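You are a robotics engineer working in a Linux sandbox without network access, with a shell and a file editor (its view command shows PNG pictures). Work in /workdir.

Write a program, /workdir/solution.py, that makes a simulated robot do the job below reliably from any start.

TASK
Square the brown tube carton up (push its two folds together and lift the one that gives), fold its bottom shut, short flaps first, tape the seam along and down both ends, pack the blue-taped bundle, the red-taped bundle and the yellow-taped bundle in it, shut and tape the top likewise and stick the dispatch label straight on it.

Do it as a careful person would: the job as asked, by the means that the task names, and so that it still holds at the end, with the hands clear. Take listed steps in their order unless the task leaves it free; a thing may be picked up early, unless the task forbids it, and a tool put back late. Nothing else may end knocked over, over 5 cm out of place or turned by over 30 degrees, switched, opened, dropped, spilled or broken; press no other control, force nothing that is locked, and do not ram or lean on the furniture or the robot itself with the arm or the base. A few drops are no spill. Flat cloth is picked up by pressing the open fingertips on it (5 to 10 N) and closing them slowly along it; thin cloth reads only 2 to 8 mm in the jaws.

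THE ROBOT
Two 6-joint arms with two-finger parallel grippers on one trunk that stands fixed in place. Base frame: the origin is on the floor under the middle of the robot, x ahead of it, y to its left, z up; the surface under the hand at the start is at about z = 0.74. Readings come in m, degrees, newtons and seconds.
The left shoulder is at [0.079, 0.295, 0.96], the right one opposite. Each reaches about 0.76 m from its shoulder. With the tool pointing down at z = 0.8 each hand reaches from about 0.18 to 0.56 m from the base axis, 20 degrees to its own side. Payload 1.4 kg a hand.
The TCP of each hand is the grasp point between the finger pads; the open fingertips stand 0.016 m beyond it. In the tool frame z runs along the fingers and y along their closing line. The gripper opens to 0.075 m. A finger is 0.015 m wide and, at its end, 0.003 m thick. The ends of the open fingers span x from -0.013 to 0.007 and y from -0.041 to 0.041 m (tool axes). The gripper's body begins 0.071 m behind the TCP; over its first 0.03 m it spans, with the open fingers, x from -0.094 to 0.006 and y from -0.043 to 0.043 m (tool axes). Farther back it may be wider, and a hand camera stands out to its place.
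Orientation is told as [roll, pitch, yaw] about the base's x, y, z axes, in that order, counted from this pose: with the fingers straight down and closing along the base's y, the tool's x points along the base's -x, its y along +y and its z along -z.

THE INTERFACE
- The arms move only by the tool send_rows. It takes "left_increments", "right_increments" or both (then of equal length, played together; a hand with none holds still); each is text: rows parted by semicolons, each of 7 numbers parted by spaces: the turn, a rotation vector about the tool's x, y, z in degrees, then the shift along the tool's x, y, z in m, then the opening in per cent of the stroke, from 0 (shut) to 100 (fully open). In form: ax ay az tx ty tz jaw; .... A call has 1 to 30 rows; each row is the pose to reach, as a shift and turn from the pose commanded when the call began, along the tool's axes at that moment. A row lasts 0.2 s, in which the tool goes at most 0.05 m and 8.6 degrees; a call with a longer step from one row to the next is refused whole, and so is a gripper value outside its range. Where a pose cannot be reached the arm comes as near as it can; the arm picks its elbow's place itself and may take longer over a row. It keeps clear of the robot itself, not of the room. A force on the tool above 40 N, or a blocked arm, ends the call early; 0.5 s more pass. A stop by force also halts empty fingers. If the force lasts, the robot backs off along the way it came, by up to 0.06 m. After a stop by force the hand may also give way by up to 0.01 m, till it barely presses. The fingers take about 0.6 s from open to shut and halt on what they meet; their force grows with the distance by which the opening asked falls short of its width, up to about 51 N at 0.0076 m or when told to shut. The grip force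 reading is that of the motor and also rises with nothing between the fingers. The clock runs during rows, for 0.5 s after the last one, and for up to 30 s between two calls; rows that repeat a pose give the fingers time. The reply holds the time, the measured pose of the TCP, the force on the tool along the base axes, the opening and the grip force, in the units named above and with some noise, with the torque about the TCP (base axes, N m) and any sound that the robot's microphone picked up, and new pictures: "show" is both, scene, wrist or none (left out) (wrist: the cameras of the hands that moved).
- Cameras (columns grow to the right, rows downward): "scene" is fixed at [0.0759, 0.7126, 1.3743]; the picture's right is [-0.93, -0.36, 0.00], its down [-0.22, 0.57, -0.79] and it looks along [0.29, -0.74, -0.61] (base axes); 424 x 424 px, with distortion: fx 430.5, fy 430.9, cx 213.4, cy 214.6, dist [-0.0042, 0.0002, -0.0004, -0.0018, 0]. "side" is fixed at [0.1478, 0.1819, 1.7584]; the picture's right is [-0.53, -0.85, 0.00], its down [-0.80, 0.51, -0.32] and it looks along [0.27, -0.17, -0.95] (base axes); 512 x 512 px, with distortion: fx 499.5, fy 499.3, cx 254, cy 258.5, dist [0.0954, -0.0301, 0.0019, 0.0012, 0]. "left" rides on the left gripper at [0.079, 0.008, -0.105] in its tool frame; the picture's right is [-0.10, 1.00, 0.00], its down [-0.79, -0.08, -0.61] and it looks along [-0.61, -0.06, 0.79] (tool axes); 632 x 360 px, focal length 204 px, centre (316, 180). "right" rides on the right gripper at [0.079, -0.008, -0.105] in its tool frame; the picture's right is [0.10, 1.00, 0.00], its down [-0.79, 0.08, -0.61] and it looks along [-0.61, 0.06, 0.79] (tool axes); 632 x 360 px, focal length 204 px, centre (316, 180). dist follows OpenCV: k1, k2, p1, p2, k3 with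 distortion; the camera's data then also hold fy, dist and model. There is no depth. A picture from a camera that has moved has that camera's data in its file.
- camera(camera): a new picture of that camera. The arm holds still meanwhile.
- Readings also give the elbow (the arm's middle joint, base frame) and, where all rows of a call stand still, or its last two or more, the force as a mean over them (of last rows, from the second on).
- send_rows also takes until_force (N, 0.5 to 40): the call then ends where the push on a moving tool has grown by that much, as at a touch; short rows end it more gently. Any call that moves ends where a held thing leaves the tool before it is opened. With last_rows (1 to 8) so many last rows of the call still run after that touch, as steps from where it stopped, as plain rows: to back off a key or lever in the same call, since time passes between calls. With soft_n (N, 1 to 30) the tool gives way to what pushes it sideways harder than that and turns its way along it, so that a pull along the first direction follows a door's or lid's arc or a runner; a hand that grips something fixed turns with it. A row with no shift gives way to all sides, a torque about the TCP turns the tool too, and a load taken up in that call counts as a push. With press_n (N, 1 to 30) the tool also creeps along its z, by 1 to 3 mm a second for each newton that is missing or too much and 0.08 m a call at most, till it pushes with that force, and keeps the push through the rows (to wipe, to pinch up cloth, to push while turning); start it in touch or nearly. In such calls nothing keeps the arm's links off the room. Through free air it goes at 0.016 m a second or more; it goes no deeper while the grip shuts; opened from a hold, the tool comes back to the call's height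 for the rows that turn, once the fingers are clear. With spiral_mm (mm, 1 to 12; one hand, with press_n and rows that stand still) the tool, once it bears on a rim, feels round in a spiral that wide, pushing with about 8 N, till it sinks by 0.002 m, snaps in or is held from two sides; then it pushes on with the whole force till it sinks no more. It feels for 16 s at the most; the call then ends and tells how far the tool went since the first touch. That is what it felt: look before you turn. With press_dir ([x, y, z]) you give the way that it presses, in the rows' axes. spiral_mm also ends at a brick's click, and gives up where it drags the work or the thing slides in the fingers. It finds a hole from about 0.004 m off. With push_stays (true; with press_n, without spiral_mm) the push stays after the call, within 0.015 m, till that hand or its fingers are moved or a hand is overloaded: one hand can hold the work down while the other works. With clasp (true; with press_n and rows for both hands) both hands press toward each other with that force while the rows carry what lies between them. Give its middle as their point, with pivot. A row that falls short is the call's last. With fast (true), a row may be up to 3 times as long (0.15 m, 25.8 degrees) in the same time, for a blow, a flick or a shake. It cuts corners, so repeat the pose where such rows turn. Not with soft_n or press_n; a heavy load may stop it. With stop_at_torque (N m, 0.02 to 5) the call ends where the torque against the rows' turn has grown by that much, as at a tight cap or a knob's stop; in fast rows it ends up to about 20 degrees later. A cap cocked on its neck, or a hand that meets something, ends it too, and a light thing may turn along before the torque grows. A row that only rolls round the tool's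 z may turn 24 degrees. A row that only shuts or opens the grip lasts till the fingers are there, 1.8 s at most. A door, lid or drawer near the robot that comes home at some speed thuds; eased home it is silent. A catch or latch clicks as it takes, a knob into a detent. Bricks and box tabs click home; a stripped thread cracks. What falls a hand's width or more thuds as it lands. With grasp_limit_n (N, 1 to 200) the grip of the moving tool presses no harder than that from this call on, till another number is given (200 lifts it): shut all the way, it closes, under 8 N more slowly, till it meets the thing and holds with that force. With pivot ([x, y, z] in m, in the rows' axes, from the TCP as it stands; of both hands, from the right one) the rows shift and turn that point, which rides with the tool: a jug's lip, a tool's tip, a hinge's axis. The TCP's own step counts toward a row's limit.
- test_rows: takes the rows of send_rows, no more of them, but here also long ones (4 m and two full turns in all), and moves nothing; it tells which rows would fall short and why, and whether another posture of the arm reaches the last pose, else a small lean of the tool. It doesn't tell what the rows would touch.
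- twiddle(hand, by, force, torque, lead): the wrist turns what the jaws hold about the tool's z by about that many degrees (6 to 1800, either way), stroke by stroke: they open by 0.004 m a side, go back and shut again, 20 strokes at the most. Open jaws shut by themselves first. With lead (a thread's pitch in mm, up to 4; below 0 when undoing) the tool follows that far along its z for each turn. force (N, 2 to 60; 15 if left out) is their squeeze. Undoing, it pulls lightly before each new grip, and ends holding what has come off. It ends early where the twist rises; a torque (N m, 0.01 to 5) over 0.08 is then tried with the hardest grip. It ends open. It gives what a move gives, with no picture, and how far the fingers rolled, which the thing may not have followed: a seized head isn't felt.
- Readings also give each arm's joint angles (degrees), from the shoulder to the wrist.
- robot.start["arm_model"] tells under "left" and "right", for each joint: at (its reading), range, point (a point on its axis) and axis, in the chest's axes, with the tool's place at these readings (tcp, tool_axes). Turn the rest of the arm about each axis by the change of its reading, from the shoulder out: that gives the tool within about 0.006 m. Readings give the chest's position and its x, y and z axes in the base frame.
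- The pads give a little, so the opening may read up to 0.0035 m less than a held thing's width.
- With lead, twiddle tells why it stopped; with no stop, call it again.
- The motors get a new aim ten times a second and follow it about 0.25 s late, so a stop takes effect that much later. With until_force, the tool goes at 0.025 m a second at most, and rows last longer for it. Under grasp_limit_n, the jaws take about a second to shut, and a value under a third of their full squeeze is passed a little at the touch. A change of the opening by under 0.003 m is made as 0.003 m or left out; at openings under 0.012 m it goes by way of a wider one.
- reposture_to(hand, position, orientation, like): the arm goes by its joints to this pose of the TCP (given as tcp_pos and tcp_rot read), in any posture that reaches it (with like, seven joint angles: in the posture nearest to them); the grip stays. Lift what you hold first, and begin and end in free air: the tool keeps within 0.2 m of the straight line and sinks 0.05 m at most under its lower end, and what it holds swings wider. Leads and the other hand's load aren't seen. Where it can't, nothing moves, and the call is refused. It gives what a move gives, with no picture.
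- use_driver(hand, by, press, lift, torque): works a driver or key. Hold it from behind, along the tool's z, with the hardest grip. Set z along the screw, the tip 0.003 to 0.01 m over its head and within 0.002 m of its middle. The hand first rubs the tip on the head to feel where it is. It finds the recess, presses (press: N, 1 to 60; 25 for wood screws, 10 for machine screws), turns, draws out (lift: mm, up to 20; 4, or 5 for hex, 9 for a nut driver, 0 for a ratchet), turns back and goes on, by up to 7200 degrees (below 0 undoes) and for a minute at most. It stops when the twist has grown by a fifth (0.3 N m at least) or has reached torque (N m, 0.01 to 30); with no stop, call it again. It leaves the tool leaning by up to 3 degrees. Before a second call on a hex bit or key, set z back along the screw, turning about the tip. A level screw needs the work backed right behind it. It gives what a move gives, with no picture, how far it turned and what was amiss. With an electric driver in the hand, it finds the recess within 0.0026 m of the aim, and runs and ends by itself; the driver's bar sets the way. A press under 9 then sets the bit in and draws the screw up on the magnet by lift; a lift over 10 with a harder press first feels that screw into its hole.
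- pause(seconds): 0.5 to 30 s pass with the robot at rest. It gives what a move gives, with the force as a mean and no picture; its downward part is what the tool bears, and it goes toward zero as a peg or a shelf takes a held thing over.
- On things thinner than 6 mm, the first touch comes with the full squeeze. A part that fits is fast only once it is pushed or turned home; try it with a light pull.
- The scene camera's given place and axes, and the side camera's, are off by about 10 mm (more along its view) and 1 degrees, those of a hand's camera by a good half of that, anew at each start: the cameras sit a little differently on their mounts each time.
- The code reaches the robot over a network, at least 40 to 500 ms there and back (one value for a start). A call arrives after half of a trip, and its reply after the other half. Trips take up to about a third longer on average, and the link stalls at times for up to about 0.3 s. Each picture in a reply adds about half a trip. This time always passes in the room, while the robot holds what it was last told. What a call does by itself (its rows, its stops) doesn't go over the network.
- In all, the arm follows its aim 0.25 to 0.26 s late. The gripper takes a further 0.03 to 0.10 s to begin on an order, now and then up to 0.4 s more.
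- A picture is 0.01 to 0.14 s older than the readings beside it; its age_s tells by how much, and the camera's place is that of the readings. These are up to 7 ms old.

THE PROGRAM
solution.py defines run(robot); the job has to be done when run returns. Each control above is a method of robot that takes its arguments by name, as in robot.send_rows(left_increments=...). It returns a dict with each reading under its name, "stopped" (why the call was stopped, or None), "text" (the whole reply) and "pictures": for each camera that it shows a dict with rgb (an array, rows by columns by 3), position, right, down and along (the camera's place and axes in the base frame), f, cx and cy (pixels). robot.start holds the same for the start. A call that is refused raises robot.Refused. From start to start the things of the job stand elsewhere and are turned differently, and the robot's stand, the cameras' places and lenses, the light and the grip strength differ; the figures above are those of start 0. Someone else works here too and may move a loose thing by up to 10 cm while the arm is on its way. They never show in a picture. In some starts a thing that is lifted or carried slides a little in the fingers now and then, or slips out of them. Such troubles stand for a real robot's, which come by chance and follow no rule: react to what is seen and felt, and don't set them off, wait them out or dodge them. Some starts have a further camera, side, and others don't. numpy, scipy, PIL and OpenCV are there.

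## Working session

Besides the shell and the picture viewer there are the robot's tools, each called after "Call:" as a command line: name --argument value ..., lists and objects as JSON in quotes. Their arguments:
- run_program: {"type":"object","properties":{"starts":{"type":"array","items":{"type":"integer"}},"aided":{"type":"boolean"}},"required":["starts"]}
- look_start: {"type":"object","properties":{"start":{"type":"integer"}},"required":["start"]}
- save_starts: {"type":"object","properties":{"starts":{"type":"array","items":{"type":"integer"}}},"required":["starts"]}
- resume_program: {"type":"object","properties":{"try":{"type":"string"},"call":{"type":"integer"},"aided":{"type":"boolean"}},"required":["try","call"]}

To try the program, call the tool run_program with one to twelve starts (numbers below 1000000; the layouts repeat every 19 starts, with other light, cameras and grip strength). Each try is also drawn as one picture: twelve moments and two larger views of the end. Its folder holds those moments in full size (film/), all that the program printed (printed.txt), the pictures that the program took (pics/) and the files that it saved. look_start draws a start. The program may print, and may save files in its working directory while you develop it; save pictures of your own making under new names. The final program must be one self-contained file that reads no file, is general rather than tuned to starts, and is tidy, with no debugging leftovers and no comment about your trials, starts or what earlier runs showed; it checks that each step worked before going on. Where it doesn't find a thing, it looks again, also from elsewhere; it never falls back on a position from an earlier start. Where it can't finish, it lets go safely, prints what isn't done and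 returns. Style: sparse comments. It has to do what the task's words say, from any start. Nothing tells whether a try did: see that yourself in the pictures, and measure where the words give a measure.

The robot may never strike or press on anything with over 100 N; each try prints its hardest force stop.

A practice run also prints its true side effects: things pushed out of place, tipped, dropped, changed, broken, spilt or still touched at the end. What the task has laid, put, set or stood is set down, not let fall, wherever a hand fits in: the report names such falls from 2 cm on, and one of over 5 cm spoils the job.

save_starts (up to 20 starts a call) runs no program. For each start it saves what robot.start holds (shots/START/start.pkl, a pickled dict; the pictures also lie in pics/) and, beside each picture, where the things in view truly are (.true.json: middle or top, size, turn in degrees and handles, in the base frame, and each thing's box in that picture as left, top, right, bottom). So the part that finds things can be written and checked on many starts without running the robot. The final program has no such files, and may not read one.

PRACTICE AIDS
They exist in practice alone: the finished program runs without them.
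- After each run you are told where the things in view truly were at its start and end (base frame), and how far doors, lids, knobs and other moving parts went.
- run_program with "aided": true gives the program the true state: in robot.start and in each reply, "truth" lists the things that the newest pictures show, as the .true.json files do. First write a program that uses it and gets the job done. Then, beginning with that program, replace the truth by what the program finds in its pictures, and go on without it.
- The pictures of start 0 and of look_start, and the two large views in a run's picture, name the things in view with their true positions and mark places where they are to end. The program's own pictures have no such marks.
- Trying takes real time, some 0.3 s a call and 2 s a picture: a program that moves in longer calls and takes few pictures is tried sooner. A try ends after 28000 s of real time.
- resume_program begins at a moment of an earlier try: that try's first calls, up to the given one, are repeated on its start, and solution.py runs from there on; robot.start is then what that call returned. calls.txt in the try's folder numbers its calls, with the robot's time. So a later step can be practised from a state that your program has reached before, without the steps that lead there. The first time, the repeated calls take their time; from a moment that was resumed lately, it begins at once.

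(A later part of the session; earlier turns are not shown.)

```bash
cd /workdir && wc -l src/*.py
```

```text
   197 src/10_geometry.py
   174 src/20_arm.py
   191 src/30_motion.py
   221 src/40_sight.py
   138 src/50_things.py
   229 src/60_looking.py
   322 src/65_planning.py
   268 src/70_opening.py
   423 src/80_closing.py
   245 src/90_packing.py
    16 src/95_run.py
  2424 total
```

```bash
cd /workdir && cat src/80_closing.py
```

```text
# ---------------------------------------------------------------- folding the flaps

FOLDING_SPOTS = dict(x=(0.28, 0.39, 0.58), y=(-0.2, 0.02, 0.25), yaw=(65, 97, 125))
TAPING_SPOTS = dict(x=(0.28, 0.44, 0.62), y=(-0.32, -0.04, 0.25), yaw=(100, 145, 185))


class Folding(Opening):
    suspect = ()

    @plan(swing=(-20, 0, 20), lean=(66, 72, 76), along=(-0.02, 0, 0.02))
    def creasing(self, carton, k, c):
        hand, R = "left" if k else "right", carton.wall(k).R @ aim(c.swing, c.lean)

        def edge(angle):
            return with_point(EDGE, carton.flap(k, angle) @ vec(0, c.along, FLAP - 0.002), R)

        arm = self.stance(hand, edge(column(0, 0, 40, 80)).moved(z=column(0.04, 0, 0, 0)))
        ease = least(self.ease(arm), 10 + self.ease(arm, avoid=[*carton.walls(), carton.leaf(1), carton.leaf(3)]))
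        return SimpleNamespace(ease=ease, hand=hand, edge=edge, ready={hand: (edge(carton.flaps[k]).moved(z=0.04), 0)})

    def crease(self, k):
        """From across the carton, the fingers' sloping edge bears down on a short flap, which slides inward along it."""
        m = self.prepare(self.creasing, k)
        hand, first = m.hand, self.carton.flaps[k]
        angles = np.linspace(first, 82, 9)
        down = m.edge(angles)
        self.move(0.1, **{hand: m.edge(first).moved(z=0.008)})
        self.move(0.05, **{hand: pushing(hand, down, np.interp(angles - first, (0, 10, 35), (3, 5, 7))[:, None] * down.R[:, 0], EDGE)})
        jammed = norm(self.felt(hand, EDGE)) > 11
        self.move(0.1, **{hand: [m.edge(vec(65, 45, 25)), m.edge(10).moved(z=0.04)]})
        if jammed:
            self.suspect = (1, 3)
            raise Trouble("a short flap has caught on a long one")
        self.bend(**{OTHER[hand]: 52})
        self.review([hand], *self.guesses())

    def bend(self, **angles):
        self.place(self.carton.but(flaps=[angles.get(name, angle) for name, angle in zip(SIDES, self.carton.flaps)]))

    # ------------------------------------------------------------ the long flaps, pinched

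    def pinching(self, carton, k, hand, c, last):
        side, first = 1 if (k == 3) == (hand == "left") else -1, carton.flaps[k]

        def grip(angle, at=carton.at):
            return pinch(carton.but(at=at).flap(k, angle), side * c.along, 0.058, -side, c.lean)

        arm = self.stance(hand, grip(first + column(0, 0, 0.5, 1) * (last - first)).along(z=column(-0.045, 0, 0, 0)), 20)
        ease = self.ease(arm, avoid=[carton.leaf(4 - k)], touch=[*carton.walls(), carton.leaf(0), carton.leaf(2)])
        return SimpleNamespace(ease=ease, k=k, hand=hand, grip=grip, ready={hand: (grip(first).along(z=-0.045), 40)})

    def roll(self, m, angles, down):
        self.move(0.05, 20, **{m.hand: pushing(m.hand, m.grip(vec(*angles), self.carton.at), -np.reshape(down, (-1, 1)) * UP)})
        if not 0.001 < self.width(m.hand) < 0.008:
            raise Trouble("the flap is not in the fingers")

    def nip(self, m):
        self.move(0.06, **{m.hand: m.grip(self.carton.flaps[m.k])})
        self.grip(m.hand, 0)
        self.roll(m, [self.carton.flaps[m.k]], 0)

    def leave(self, m, angle):
        pose = m.grip(angle, self.carton.at)
        self.move(0.05, 20, **{m.hand: pose})
        self.grip(m.hand, 30)
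        self.move(0.08, **{m.hand: pose.along(z=-0.045)})
        self.bend(**{SIDES[m.k]: angle})
        self.review([m.hand], *self.guesses())

    @plan(lean=(40, 74, 95), along=(0.07, 0.088, 0.1), swing=(-8, 0, 18), last=(56, 75, 75))
    def trapping(self, carton, c):
        def across(angle, lean, out=0.0):
            return with_point(LENS, carton.flap(2, angle).moved(z=CARD) @ vec(0.002 + out, -0.015, 0.058), carton.frame.R @ aim(c.swing, lean))

        m = self.pinching(carton, 3, "left", c, c.last)
        m.across, m.away = across, across(90, 46).moved(*np.moveaxis(toward(carton.at, column(0, -0.05), column(0.015, 0.03), column(0.03, 0.1)), -1, 0))
        right = self.stance("right", across(column(40, 70, 100, 100), column(72, 78, 40, 40), column(0.035, 0, 0, 0)))
        m.ease = least(m.ease, 8 + self.ease(self.stance("left", m.grip(column(0, 0, 0, 40))), right), self.ease(self.stance("right", m.away)))
        m.ready["right"] = (across(carton.flaps[2] - 8, 72, 0.03), 0)
        return m

    def trap(self):
        """The right hand holds both short flaps down, with its tip and its camera, while the left rolls the far flap over them."""
        m = self.prepare(self.trapping)
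        self.nip(m)
        angles, leans, forces = np.array([(40, 72, 0), (55, 75, 3), (70, 78, 4), (85, 78, 4), (90, 62, 4), (95, 46, 5), (100, 40, 5)], float).T
        self.move(0.05, 20, right=pushing("right", m.across(angles, leans), -forces[:, None] * self.carton.flap(2, angles).R[..., 0], LENS))
        self.roll(m, np.linspace(self.carton.flaps[3], 40, 5), 7)
        self.move(0.1, right=m.away)
        self.roll(m, (*np.linspace(48, m.c.last, 4), m.c.last, 50, 42), (7, 8, 9, 9, 9, 5, 2.5))
        self.bend(left=86, right=86)
        self.leave(m, 32)

    @plan(lean=(20, 74, 95), along=(0.04, 0.088, 0.1), last=(56, 68, 68))
    def rolling(self, carton, k, hand, c):
        return self.pinching(carton, k, hand, c, c.last)

    def roll_in(self, k, hand):
        m = self.prepare(self.rolling, k, hand)
        self.nip(m)
        self.roll(m, (*np.linspace(self.carton.flaps[k], m.c.last, 8), m.c.last, 50, 40), (6, 8, *[9] * 7, 5, 2))
        self.leave(m, 30)

    @plan(lean=(10, 74, 95), along=(0.02, 0.088, 0.1))
    def spreading(self, carton, k, hand, c):
        return self.pinching(carton, k, hand, c, -30)

    def spread(self, k, hand):
        """Bends a long flap outward, out of the short flaps' way."""
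        m = self.prepare(self.spreading, k, hand)
        self.nip(m)
        self.roll(m, (0, -10, -20, -30, -30, -15), (3, 5, 7, 7, 7, 3))
        self.suspect = tuple(set(self.suspect) - {k})
        self.leave(m, -5)

    @plan(lean=(10, 74, 95), along=(0.03, 0.088, 0.1))
    def hauling(self, carton, k, hand, goal, c):
        angle = 48 * (carton.flaps[k] > 15)
        m, on_way = self.pinching(carton, k, hand, c, angle), carton.but(at=carton.at.blend(goal, column(0.25, 0.5, 0.75, 1)))
        arms = self.stance(hand, m.grip(angle, on_way.at)), self.stance(hand, m.grip(carton.flaps[k], goal).along(z=column(0, -0.045)), 30)
        m.ease, m.angle = least(m.ease, *map(self.ease, arms), self.room(on_way.bulk(0.06)), self.support(on_way.bulk()) + 25), angle
        return m

    def haul(self, k, hand, goal):
        """Takes the carton along by a flap; an open tube would be drawn askew, so it is carried."""
        m = self.prepare(self.hauling, k, hand, goal)
        lifted = not m.angle and not self.carton.sealed
        self.nip(m)
        for _ in range(3):
            at = self.carton.at
            far, turned = at.gap(goal)
            if far < 0.008 and turned < 2.5:
                break
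            pull = 5.0 * self.carton.sealed * unit(goal.p - at.p) * min(1.0, far / 0.01) + (1.0 if lifted else -2.5) * UP
            on_way = m.grip(m.angle, at.blend(goal, np.linspace(0, 1, 9))).moved(z=0.015 * lifted)
            self.move(0.06, 20, **{hand: pushing(hand, on_way, pull)})
            self.place(self.carton.but(at=goal))
            self.roll(m, [m.angle], 0 if lifted else 2.5)
            grip, tool, angle = goal.inv() @ m.grip(m.angle, goal), self.tool(hand), self.carton.flaps[k]
            yaw = (tool @ grip.inv()).yaw
            self.place(self.carton.but(at=spot(*(tool.p - rz(yaw) @ grip.p)[:2], yaw)))
            self.bend(**{SIDES[k]: m.angle})
            if not self.inspect([hand], 1.5):
                raise Trouble("the carton has not followed")
            self.bend(**{SIDES[k]: angle})
        self.leave(m, self.carton.flaps[k])

    def stands_well(self, uses, enough=5, **ranges):
        """Tells whether the open carton's spot suits these uses; if not, hauls it to a better one."""
        eases = {(k, hand): self.best(self.hauling, self.carton, k, hand, self.carton.at).ease for k in (3, 1) for hand in HANDS}
        k, hand = (3, "left") if eases[3, "left"] > 5 else max(eases, key=eases.get)
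        return self.well_placed(uses, enough, self.hauling, self.haul, k, hand, **ranges)

    @plan(along=(-0.06, 0, 0.06, 2), left_swing=(-88, 45, 88, 1), right_swing=(-88, 45, 88, 1), left_lean=(15, 40, 70), right_lean=(15, 40, 70))
    def flattening(self, carton, c):
        def tip(hand, share, out=0.0):
            k, along, R = (3, c.along, aim(180 + c.left_swing, c.left_lean)) if hand == "left" else (1, -c.along, aim(180 + c.right_swing, c.right_lean))
            flap = carton.flap(k, carton.flaps[k] + share * (90 - carton.flaps[k]))
            return with_point(TIP, flap @ vec(0.005 + out, along, 0.052), carton.wall(k).R @ R), -flap.R[..., 0]

        arms = [self.stance(hand, tip(hand, column(0, 0, 1), column(0.025, 0, 0))[0]) for hand in HANDS]
        return SimpleNamespace(ease=self.ease(*arms, touch=carton.boxes()), tip=tip, ready={hand: (tip(hand, 0, 0.025)[0], 0) for hand in HANDS})

    def flatten(self):
        """Pressed right down from both sides at once, the long flaps spring back less far."""
        m = self.prepare(self.flattening)
        shares, forces = column(0, 0.2, 0.4, 0.6, 0.8, 1, 1, 1, 0.7, 0.45, 0.3), column(0, 2.5, 5, 7, 8, 10, 13, 13, 5, 1.5, 0)
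        paths = {hand: m.tip(hand, shares) for hand in HANDS}
        self.move(0.05, **{hand: [pushing(hand, pose, forces[..., None] * inward), m.tip(hand, 0.3, 0.035)[0]] for hand, (pose, inward) in paths.items()})
        self.bend(near=50, far=50)
        self.review(HANDS, *self.guesses())

    def folding_uses(self, carton):
        creased = carton.but(at=carton.at.turned(rz(0 if carton.sealed else -5)), flaps=CREASED)
        return [(self.creasing, carton, 2), (self.creasing, carton, 0), (self.trapping, creased)]


# ---------------------------------------------------------------- taping

NOSE = ROLLER + GUN_MIDDLE * UP
GUN_UPRIGHT = np.array([[-1.0, 0, 0], [0, 0, 1], [0, 1, 0]])

# Where the roller's axis is when it touches an end wall or the top, and how far down the ends it goes.
END, TOP, LOWEST = LENGTH / 2 + CARD + 0.012, CARD / 2 + 0.012, -0.058

# The roller's way: place along the seam, height, the gun's tilt, and the push along and down. It rounds the edges lightly.
ONTO_THE_END = [(-END - 0.015, LOWEST, 75, 0, 0), (-END, LOWEST, 75, 1, 0), (-END, LOWEST, 75, 5.2, 0), (-END, -0.028, 75, 5.2, 0)]
OFF_THE_END = [(-END, -0.028, 75, 1, 0), (-END - 0.015, -0.028, 75, 0, 0)]
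UP_THE_END = [(-END, -0.007, 75, 5.2, 0)]
ONTO_THE_TOP = [(-END, -0.005, 75, 1, 0), (-END, 0.009, 75, 0, 0), (-0.128, TOP + 0.004, 75, 0, 0), (-0.114, TOP + 0.004, 74, 0, 0),
                (-0.11, TOP, 73, 0, 1), (-0.105, TOP, 73, 0, 7.5), (-0.065, TOP, 72, 0, 7.5), (-0.025, TOP, 70, 0, 7.5)]
ALONG_THE_TOP = [(0.02, TOP, 60, 0, 7.5), (0.06, TOP, 48, 0, 7.5), (0.1, TOP, 35, 0, 7.5)]
OVER_THE_EDGE = [(0.116, TOP, 32, 0, 7), (0.116, TOP, 32, 0, 1), (0.133, TOP + 0.002, 30, 0, 0), (END + 0.008, 0.004, 30, 0, 0), (END + 0.008, -0.012, 30, 0, 0)]
ROUND_THE_EDGE = [(END, -0.012, 30, -1, 0), (END, -0.014, 30, -5.7, 0), (END, -0.026, 30, -5.7, 0)]
DOWN_THE_END = [(END, LOWEST, 30, -5.7, 0)]
CUTTING = [(END, LOWEST, tilt, -5, 0) for tilt in (44, 52, 58, 64)]

# The left fingers gather the long flaps: their height, their push and their opening.
GATHERING = [(0.062, 0, 100), (0.045, 6, 100), (0.035, 9, 75), (0.025, 11, 58), (0.015, 11, 45), (0.008, 11, 35)]
GUN_SPOTS = dict(x=(0.22, 0.75), y=(-0.65, 0.0), yaw=(-60, 150))
GUN_LEANS = (-18, -9, 0, 10)


def gun_grip(backward, lean, along=-0.061):
    return Pose(vec(along, -0.017, GUN_MIDDLE - 0.006), aim(180 * backward, lean))


class Taping(Folding):
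    @plan(along=(-0.14, -0.075, -0.07, 8), lean=(-10, 10, 50))
    def turning(self, at, goal, c):
        grip, on_way = gun_grip(False, c.lean, c.along), at.blend(goal, column(0, 0, 0.33, 0.66, 1, 1))
        arm = self.stance("right", on_way.moved(z=column(0.05, 0, 0, 0, 0, 0.05)) @ grip, GUN.jaw)
        boxes = GUN.boxes(at.blend(goal, column(0.33, 0.66, 1)))
        clear = [8 + 1000 * self.carton.bulk(FLAP).distance(box.points((3, 2, 1))).min(-1) for box in boxes]
        ease = least(self.ease(arm, avoid=self.boxes["carton"], without=[GUN.name]) + 5, *clear, *[self.room(box, [GUN.name]) for box in boxes],
                     self.support(Box(on_way, (-0.03, -0.04, 0), (0.09, 0.05, 0))),
                     2 * self.stance("right", at @ grip, GUN.jaw).gap(Box(at, (-0.02, -0.043, 0), (0.09, 0.064, 0.056))) - 6)
        return SimpleNamespace(ease=ease, grip=grip, ready={"right": ((at @ grip).moved(z=0.05), GUN.jaw)})

    @plan(lean=(GUN_LEANS[0], 0, GUN_LEANS[-1]))
    def wielding(self, at, later, c):
        grip = gun_grip(True, c.lean)
        arm = self.stance("right", at.moved(z=column(0.08, 0)) @ grip, GUN.jaw)
        ease = least(self.ease(arm, avoid=self.boxes["carton"], without=[GUN.name]), np.interp(c.lean, GUN_LEANS, later))
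        return SimpleNamespace(ease=ease, grip=grip, ready={"right": ((at @ grip).moved(z=0.06), GUN.jaw)})

    def turn_gun(self, goal):
        """Draws the gun along the table by its handle."""
        grip = self.grasp(GUN, self.turning, goal).grip
        at = self.at[GUN.name]
        self.hold("right", grip, GUN.balls, GUN.weight / 3)
        self.move(0.05, 20, right=at.blend(goal, np.linspace(0, 1, 5)) @ grip)
        self.hold("right")
        self.exact(0.003, right=goal @ grip)
        self.lay(GUN, goal)

    def gun_spot(self, uses, yaw):
        wished = (*self.at[GUN.name].p[:2], yaw)
        return self.best_spot(uses, **{name: (low, wish, high) for (name, (low, high)), wish in zip(GUN_SPOTS.items(), wished)})

    def bring_gun(self, goal):
        """Where one draw will not do, it takes two."""
        at = self.at[GUN.name]
        direct = self.best(self.turning, at, goal).ease
        if direct < 0:
            halfway, ease = self.gun_spot(lambda via: [(self.turning, at, via), (self.turning, via, goal)], at.yaw)
            if ease > direct + 3:
                self.turn_gun(halfway)
        self.turn_gun(goal)

    def take_gun(self):
        """Taping needs the hand the other way round on the handle than the gun's place allows, so it is turned first."""
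        at, later = self.at[GUN.name], [self.best(self.taping, self.carton, lean=lean).ease for lean in GUN_LEANS]
        ease = self.best(self.wielding, at, later).ease
        if ease < min(6, max(later) - 4):
            goal, better = self.gun_spot(lambda goal: [(self.turning, at, goal), (self.wielding, goal, later)], 65)
            if better < 0:
                goal, better = self.gun_spot(lambda goal: [(self.turning, goal, goal), (self.wielding, goal, later)], 65)
            if better > ease + 4:
                self.bring_gun(goal)
        self.lift(GUN, self.wielding, later)

    @plan(lean=(-12, 0, 12), astride_at=(0.05, 0.06, 0.085), astride_swing=(-25, 0, 25), astride_lean=(30, 40, 72),
          aside_at=(-0.03, 0.01, 0.04), aside_swing=(-15, 30, 75), aside_lean=(20, 35, 72))
    def taping(self, carton, c):
        frame, grip = carton.frame, self.grips.get(GUN.name) or gun_grip(True, c.lean)
        usual = self.grips.get(GUN.name) or gun_grip(True, np.mean(c.lean))
        held = np.column_stack([usual.inv() @ GUN.balls[:, :3], GUN.balls[:, 3]])

        def gun(x, z, tilt, y=0.0):
            return frame @ with_point(NOSE, vec(x, y, np.maximum(z, LOWEST + 0.011 * carton.sealed)), ry(-np.asarray(tilt)) @ GUN_UPRIGHT) @ grip

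        def astride(z):
            off_middle = FLAP * (sin(carton.flaps[3]) - sin(carton.flaps[1])) / 2 * np.clip(z / 0.045, 0, 1)
            return frame @ with_point(TIP, vec(c.astride_at, off_middle, z), aim(180 + c.astride_swing, c.astride_lean))

        def aside(z, y=-0.02):
            return frame @ with_point(TIP, vec(c.aside_at, y, z), aim(90 + c.aside_swing, c.aside_lean))

        early = self.stance("right", gun(column(-0.175, -END, -0.122, -0.03), column(0, LOWEST, TOP, TOP), column(75, 75, 72, 70)), 29, held)
        late = self.stance("right", gun(column(-0.03, 0.04, 0.1, END, END, END + 0.035), column(TOP, TOP, TOP, LOWEST, LOWEST, -0.05), column(70, 55, 35, 30, 57, 57)), 29, held)
        ease = least(self.ease(early, self.stance("left", astride(column(0.09, 0.005, 0.005, 0.03)), 50)),
                     self.ease(late, self.stance("left", aside(column(0.04, 0.04, 0, 0, 0, 0), column(-0.085, -0.085, *[-0.02] * 4)))))
        return SimpleNamespace(ease=ease, gun=gun, astride=astride, aside=aside, roller=grip.inv() @ NOSE,
                               ready={"right": (gun(-0.175, 0, 75), 0), "left": (astride(0.09), 100)})

    def pressed(self, m, way):
        x, z, tilt, along, down = np.array(way, float).T
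        y = np.where(np.hypot(along, down) > 2, *self.trim[::-1]) - self.off_seam
        return pushing("right", m.gun(x, z, tilt, y), toward(self.carton.at, self.firmness * along, 0, -down), m.roller)

    def draw(self, m, way, speed=0.035):
        """Leads the roller along a way, steering out its sideways error. Gives the sounds: tape rips as it is laid, and snaps when cut or torn."""
        self.sounds = []
        for step in way:
            self.move(speed, 15, right=self.pressed(m, [step]))
            error = (self.carton.frame.inv() @ self.tool("right") @ m.roller)[1] + self.off_seam
            self.trim[int(np.hypot(*step[3:]) > 2)] -= np.clip(0.6 * error, -0.006, 0.006)
        return self.sounds

    def sight_gun(self):
        """How far to the side of its reckoned place the left camera, looking along the seam, sees the gun."""
        views, gun, frame = self.views_of_load("right", "left"), self.tool("right") @ self.grips[GUN.name].inv(), self.carton.frame
        roll = adjust(lambda v: GUN.shapes(gun.moved(*v)), np.zeros(3), (0.008,) * 3, views, (14, 7, 4, 3))
        seam = frame.inv() @ self.fit(self.carton, views, 1, (8, 5, 3)).carton.frame @ vec(-END, 0, 0)
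        return np.clip(roll.values @ frame.R[:, 1] - seam[1], -0.012, 0.012) if roll.matched > 12 else 0.0

    def follow(self, m, axis, touched):
        """Takes the carton to be where the roller touches it: it may have slid, and the reckoning is a little off."""
        error = (self.carton.frame.inv() @ self.tool("right") @ m.roller)[axis] - touched
        self.place(self.carton.but(at=self.carton.at.along(*np.clip(error, -0.012, (0.05, 0, 0.012)) * np.eye(3)[axis])))
        return self.suited(self.taping, self.carton, m.c)

    def straddle(self, step, *given, **paths):
        """The flaps may slip out from between the left fingers as they go down, which stops a move but does no harm."""
        try:
            step(*given, **paths)
        except Trouble as trouble:
            if "(left hand): the held thing left" not in str(trouble):
                raise
            self.anchor("left")
            step(*given, **paths)

    def tape(self):
        """The left hand holds the long flaps down, then the carton, while the right draws the gun up, along and down."""
        self.take_gun()
        self.lay_tape()

    def start_strip(self, m):
        """The tape takes only where the roller is well in line with the seam."""
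        seen = self.off_seam
        for self.off_seam in (seen, seen + 0.009, seen - 0.009):
            sounds = self.draw(m, ONTO_THE_END[:2]) + self.draw(m, ONTO_THE_END[2:], 0.022)
            if "rip" in sounds:
                return sounds
            self.draw(m, OFF_THE_END)
        self.firmness = min(1.3, self.firmness + 0.1)
        raise Trouble("the tape does not take")

    def lay_tape(self):
        m, hold = self.prepare(self.taping), 14 if self.carton.sealed else 20
        self.check_grip(GUN)
        m = self.suited(self.taping, self.carton, m.c)
        self.off_seam, self.trim = self.sight_gun(), np.zeros(2)
        for z, down, jaw in GATHERING if min(self.carton.flaps[1::2]) < 78 else [(0.012, 0, 35), (0.003, 5, 35)]:
            self.straddle(self.move, 0.05, jaw={"left": jaw}, left=pushing("left", m.astride(z), -down * UP))
        self.straddle(self.bear_down, "left", hold)
        foot, up = self.start_strip(m), self.draw(m, UP_THE_END, 0.02)
        m = self.follow(m, 0, -END)
        top = self.draw(m, ONTO_THE_TOP[:1])
        self.straddle(self.bear_down, "left", 12, self.pressed(m, ONTO_THE_TOP))
        top += self.draw(m, ONTO_THE_TOP[1:])
        if top.count("rip") < 2:
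            raise Trouble("the tape does not take")
        self.straddle(self.move, 0.1, left=[m.astride(0.01), m.astride(0.05)])
        self.move(0.15, jaw={"left": 0}, left=m.aside(0.04, -0.085))
        self.place(self.carton.but(flaps=SHUT))
        self.inspect(["left"])
        top += self.draw(self.suited(self.taping, self.carton, m.c), ALONG_THE_TOP)
        m = self.follow(m, 2, TOP)
        self.move(0.1, left=[m.aside(0.025), m.aside(0.008), pushing("left", m.aside(0.002), -6 * UP)])
        self.bear_down("left", hold, self.pressed(m, OVER_THE_EDGE + ROUND_THE_EDGE + DOWN_THE_END + CUTTING))
        top += self.draw(m, OVER_THE_EDGE)
        down, tail = self.draw(m, ROUND_THE_EDGE, 0.03), self.draw(m, DOWN_THE_END, 0.02)
        cut = any("snap" in self.draw(m, [step]) for step in CUTTING)
        self.draw(m, [(END, LOWEST, 52, 0, 0), (END + 0.035, LOWEST + 0.01, 57, 0, 0)])
        self.move(0.2, left=[m.aside(0.005), m.aside(0.05)])
        self.place(self.carton.but(at=spot(*self.carton.at.p[:2], self.carton.at.yaw)))
        laid = [part.count("rip") >= pieces for part, pieces in ((foot + up, 2), (top, 8), (down + tail, 2))]
        self.strip_whole = cut and all(laid) and "snap" not in up + top + down
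        self.rest("left")
        self.lay(GUN, self.at[GUN.name])
        self.review(["left"], *self.guesses())
        if not self.taped():
            self.firmness = min(1.3, self.firmness + 0.1)
            raise Trouble("the tape does not run along the seam and down both ends")

    def taped(self):
        return self.strip_whole and min(self.carton.flaps) > 78

    def shut(self):
        left, near, right, far = self.carton.flaps
        if min(left, right) < 70:
            k = 2 if right < 25 else 0 if left < 25 else None
            leaning = [n for n in (1, 3) if self.carton.flaps[n] > (-3 if n in self.suspect else 4.5)]
            if k is not None and leaning and max(near, far) < 25:
                hand = max(HANDS, key=lambda hand: self.best(self.spreading, self.carton, leaning[0], hand).ease)
                if self.stands_well(lambda carton: [(self.spreading, carton, leaning[0], hand)], 0, **FOLDING_SPOTS):
                    self.spread(leaning[0], hand)
            elif k is not None and far < 15:
                if self.stands_well(lambda carton: [(self.creasing, carton, k)], 0, **FOLDING_SPOTS):
                    self.crease(k)
            elif self.stands_well(lambda carton: [(self.trapping, carton)], 2, **FOLDING_SPOTS):
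                self.trap()
        elif min(near, far) < 15:
            k = 1 if near < far else 3
            hand = max(HANDS, key=lambda hand: self.best(self.rolling, self.carton, k, hand).ease)
            if self.stands_well(lambda carton: [(self.rolling, carton, k, hand)], 2, **FOLDING_SPOTS):
                self.roll_in(k, hand)
        elif self.stands_well(lambda carton: [(self.taping, carton), (self.flattening, carton)], 5, **TAPING_SPOTS):
            self.flatten() if sin(near) + sin(far) < 1.38 else self.tape()

    def folding_spot(self, lying, hand, *more):
        def uses(at):
            upright = Carton(at, 90, OPEN, lying.sealed)
            return [*self.folding_uses(upright), (self.standing, lying, hand, at), *[(method, upright) for method in more]]

        return self.best_spot(uses, **FOLDING_SPOTS)

    def raise_up(self, *more):
        if self.carton.corner < 68:
            return self.open_up()
        hand = "right" if self.best(self.grasping, self.carton, "right").ease > 5 else max(HANDS, key=lambda hand: self.best(self.grasping, self.carton, hand).ease)
        self.stand(hand, self.folding_spot(self.carton, hand, *more)[0])

    def stand_up(self, *more):
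        self.persist(lambda: not isinstance(self.carton, Lying), lambda: self.raise_up(*more))

    def close(self):
        self.strip_whole, self.firmness, self.suspect = False, 1.1 if self.carton.sealed else 1.0, ()
        self.persist(self.taped, self.shut, 8)
```

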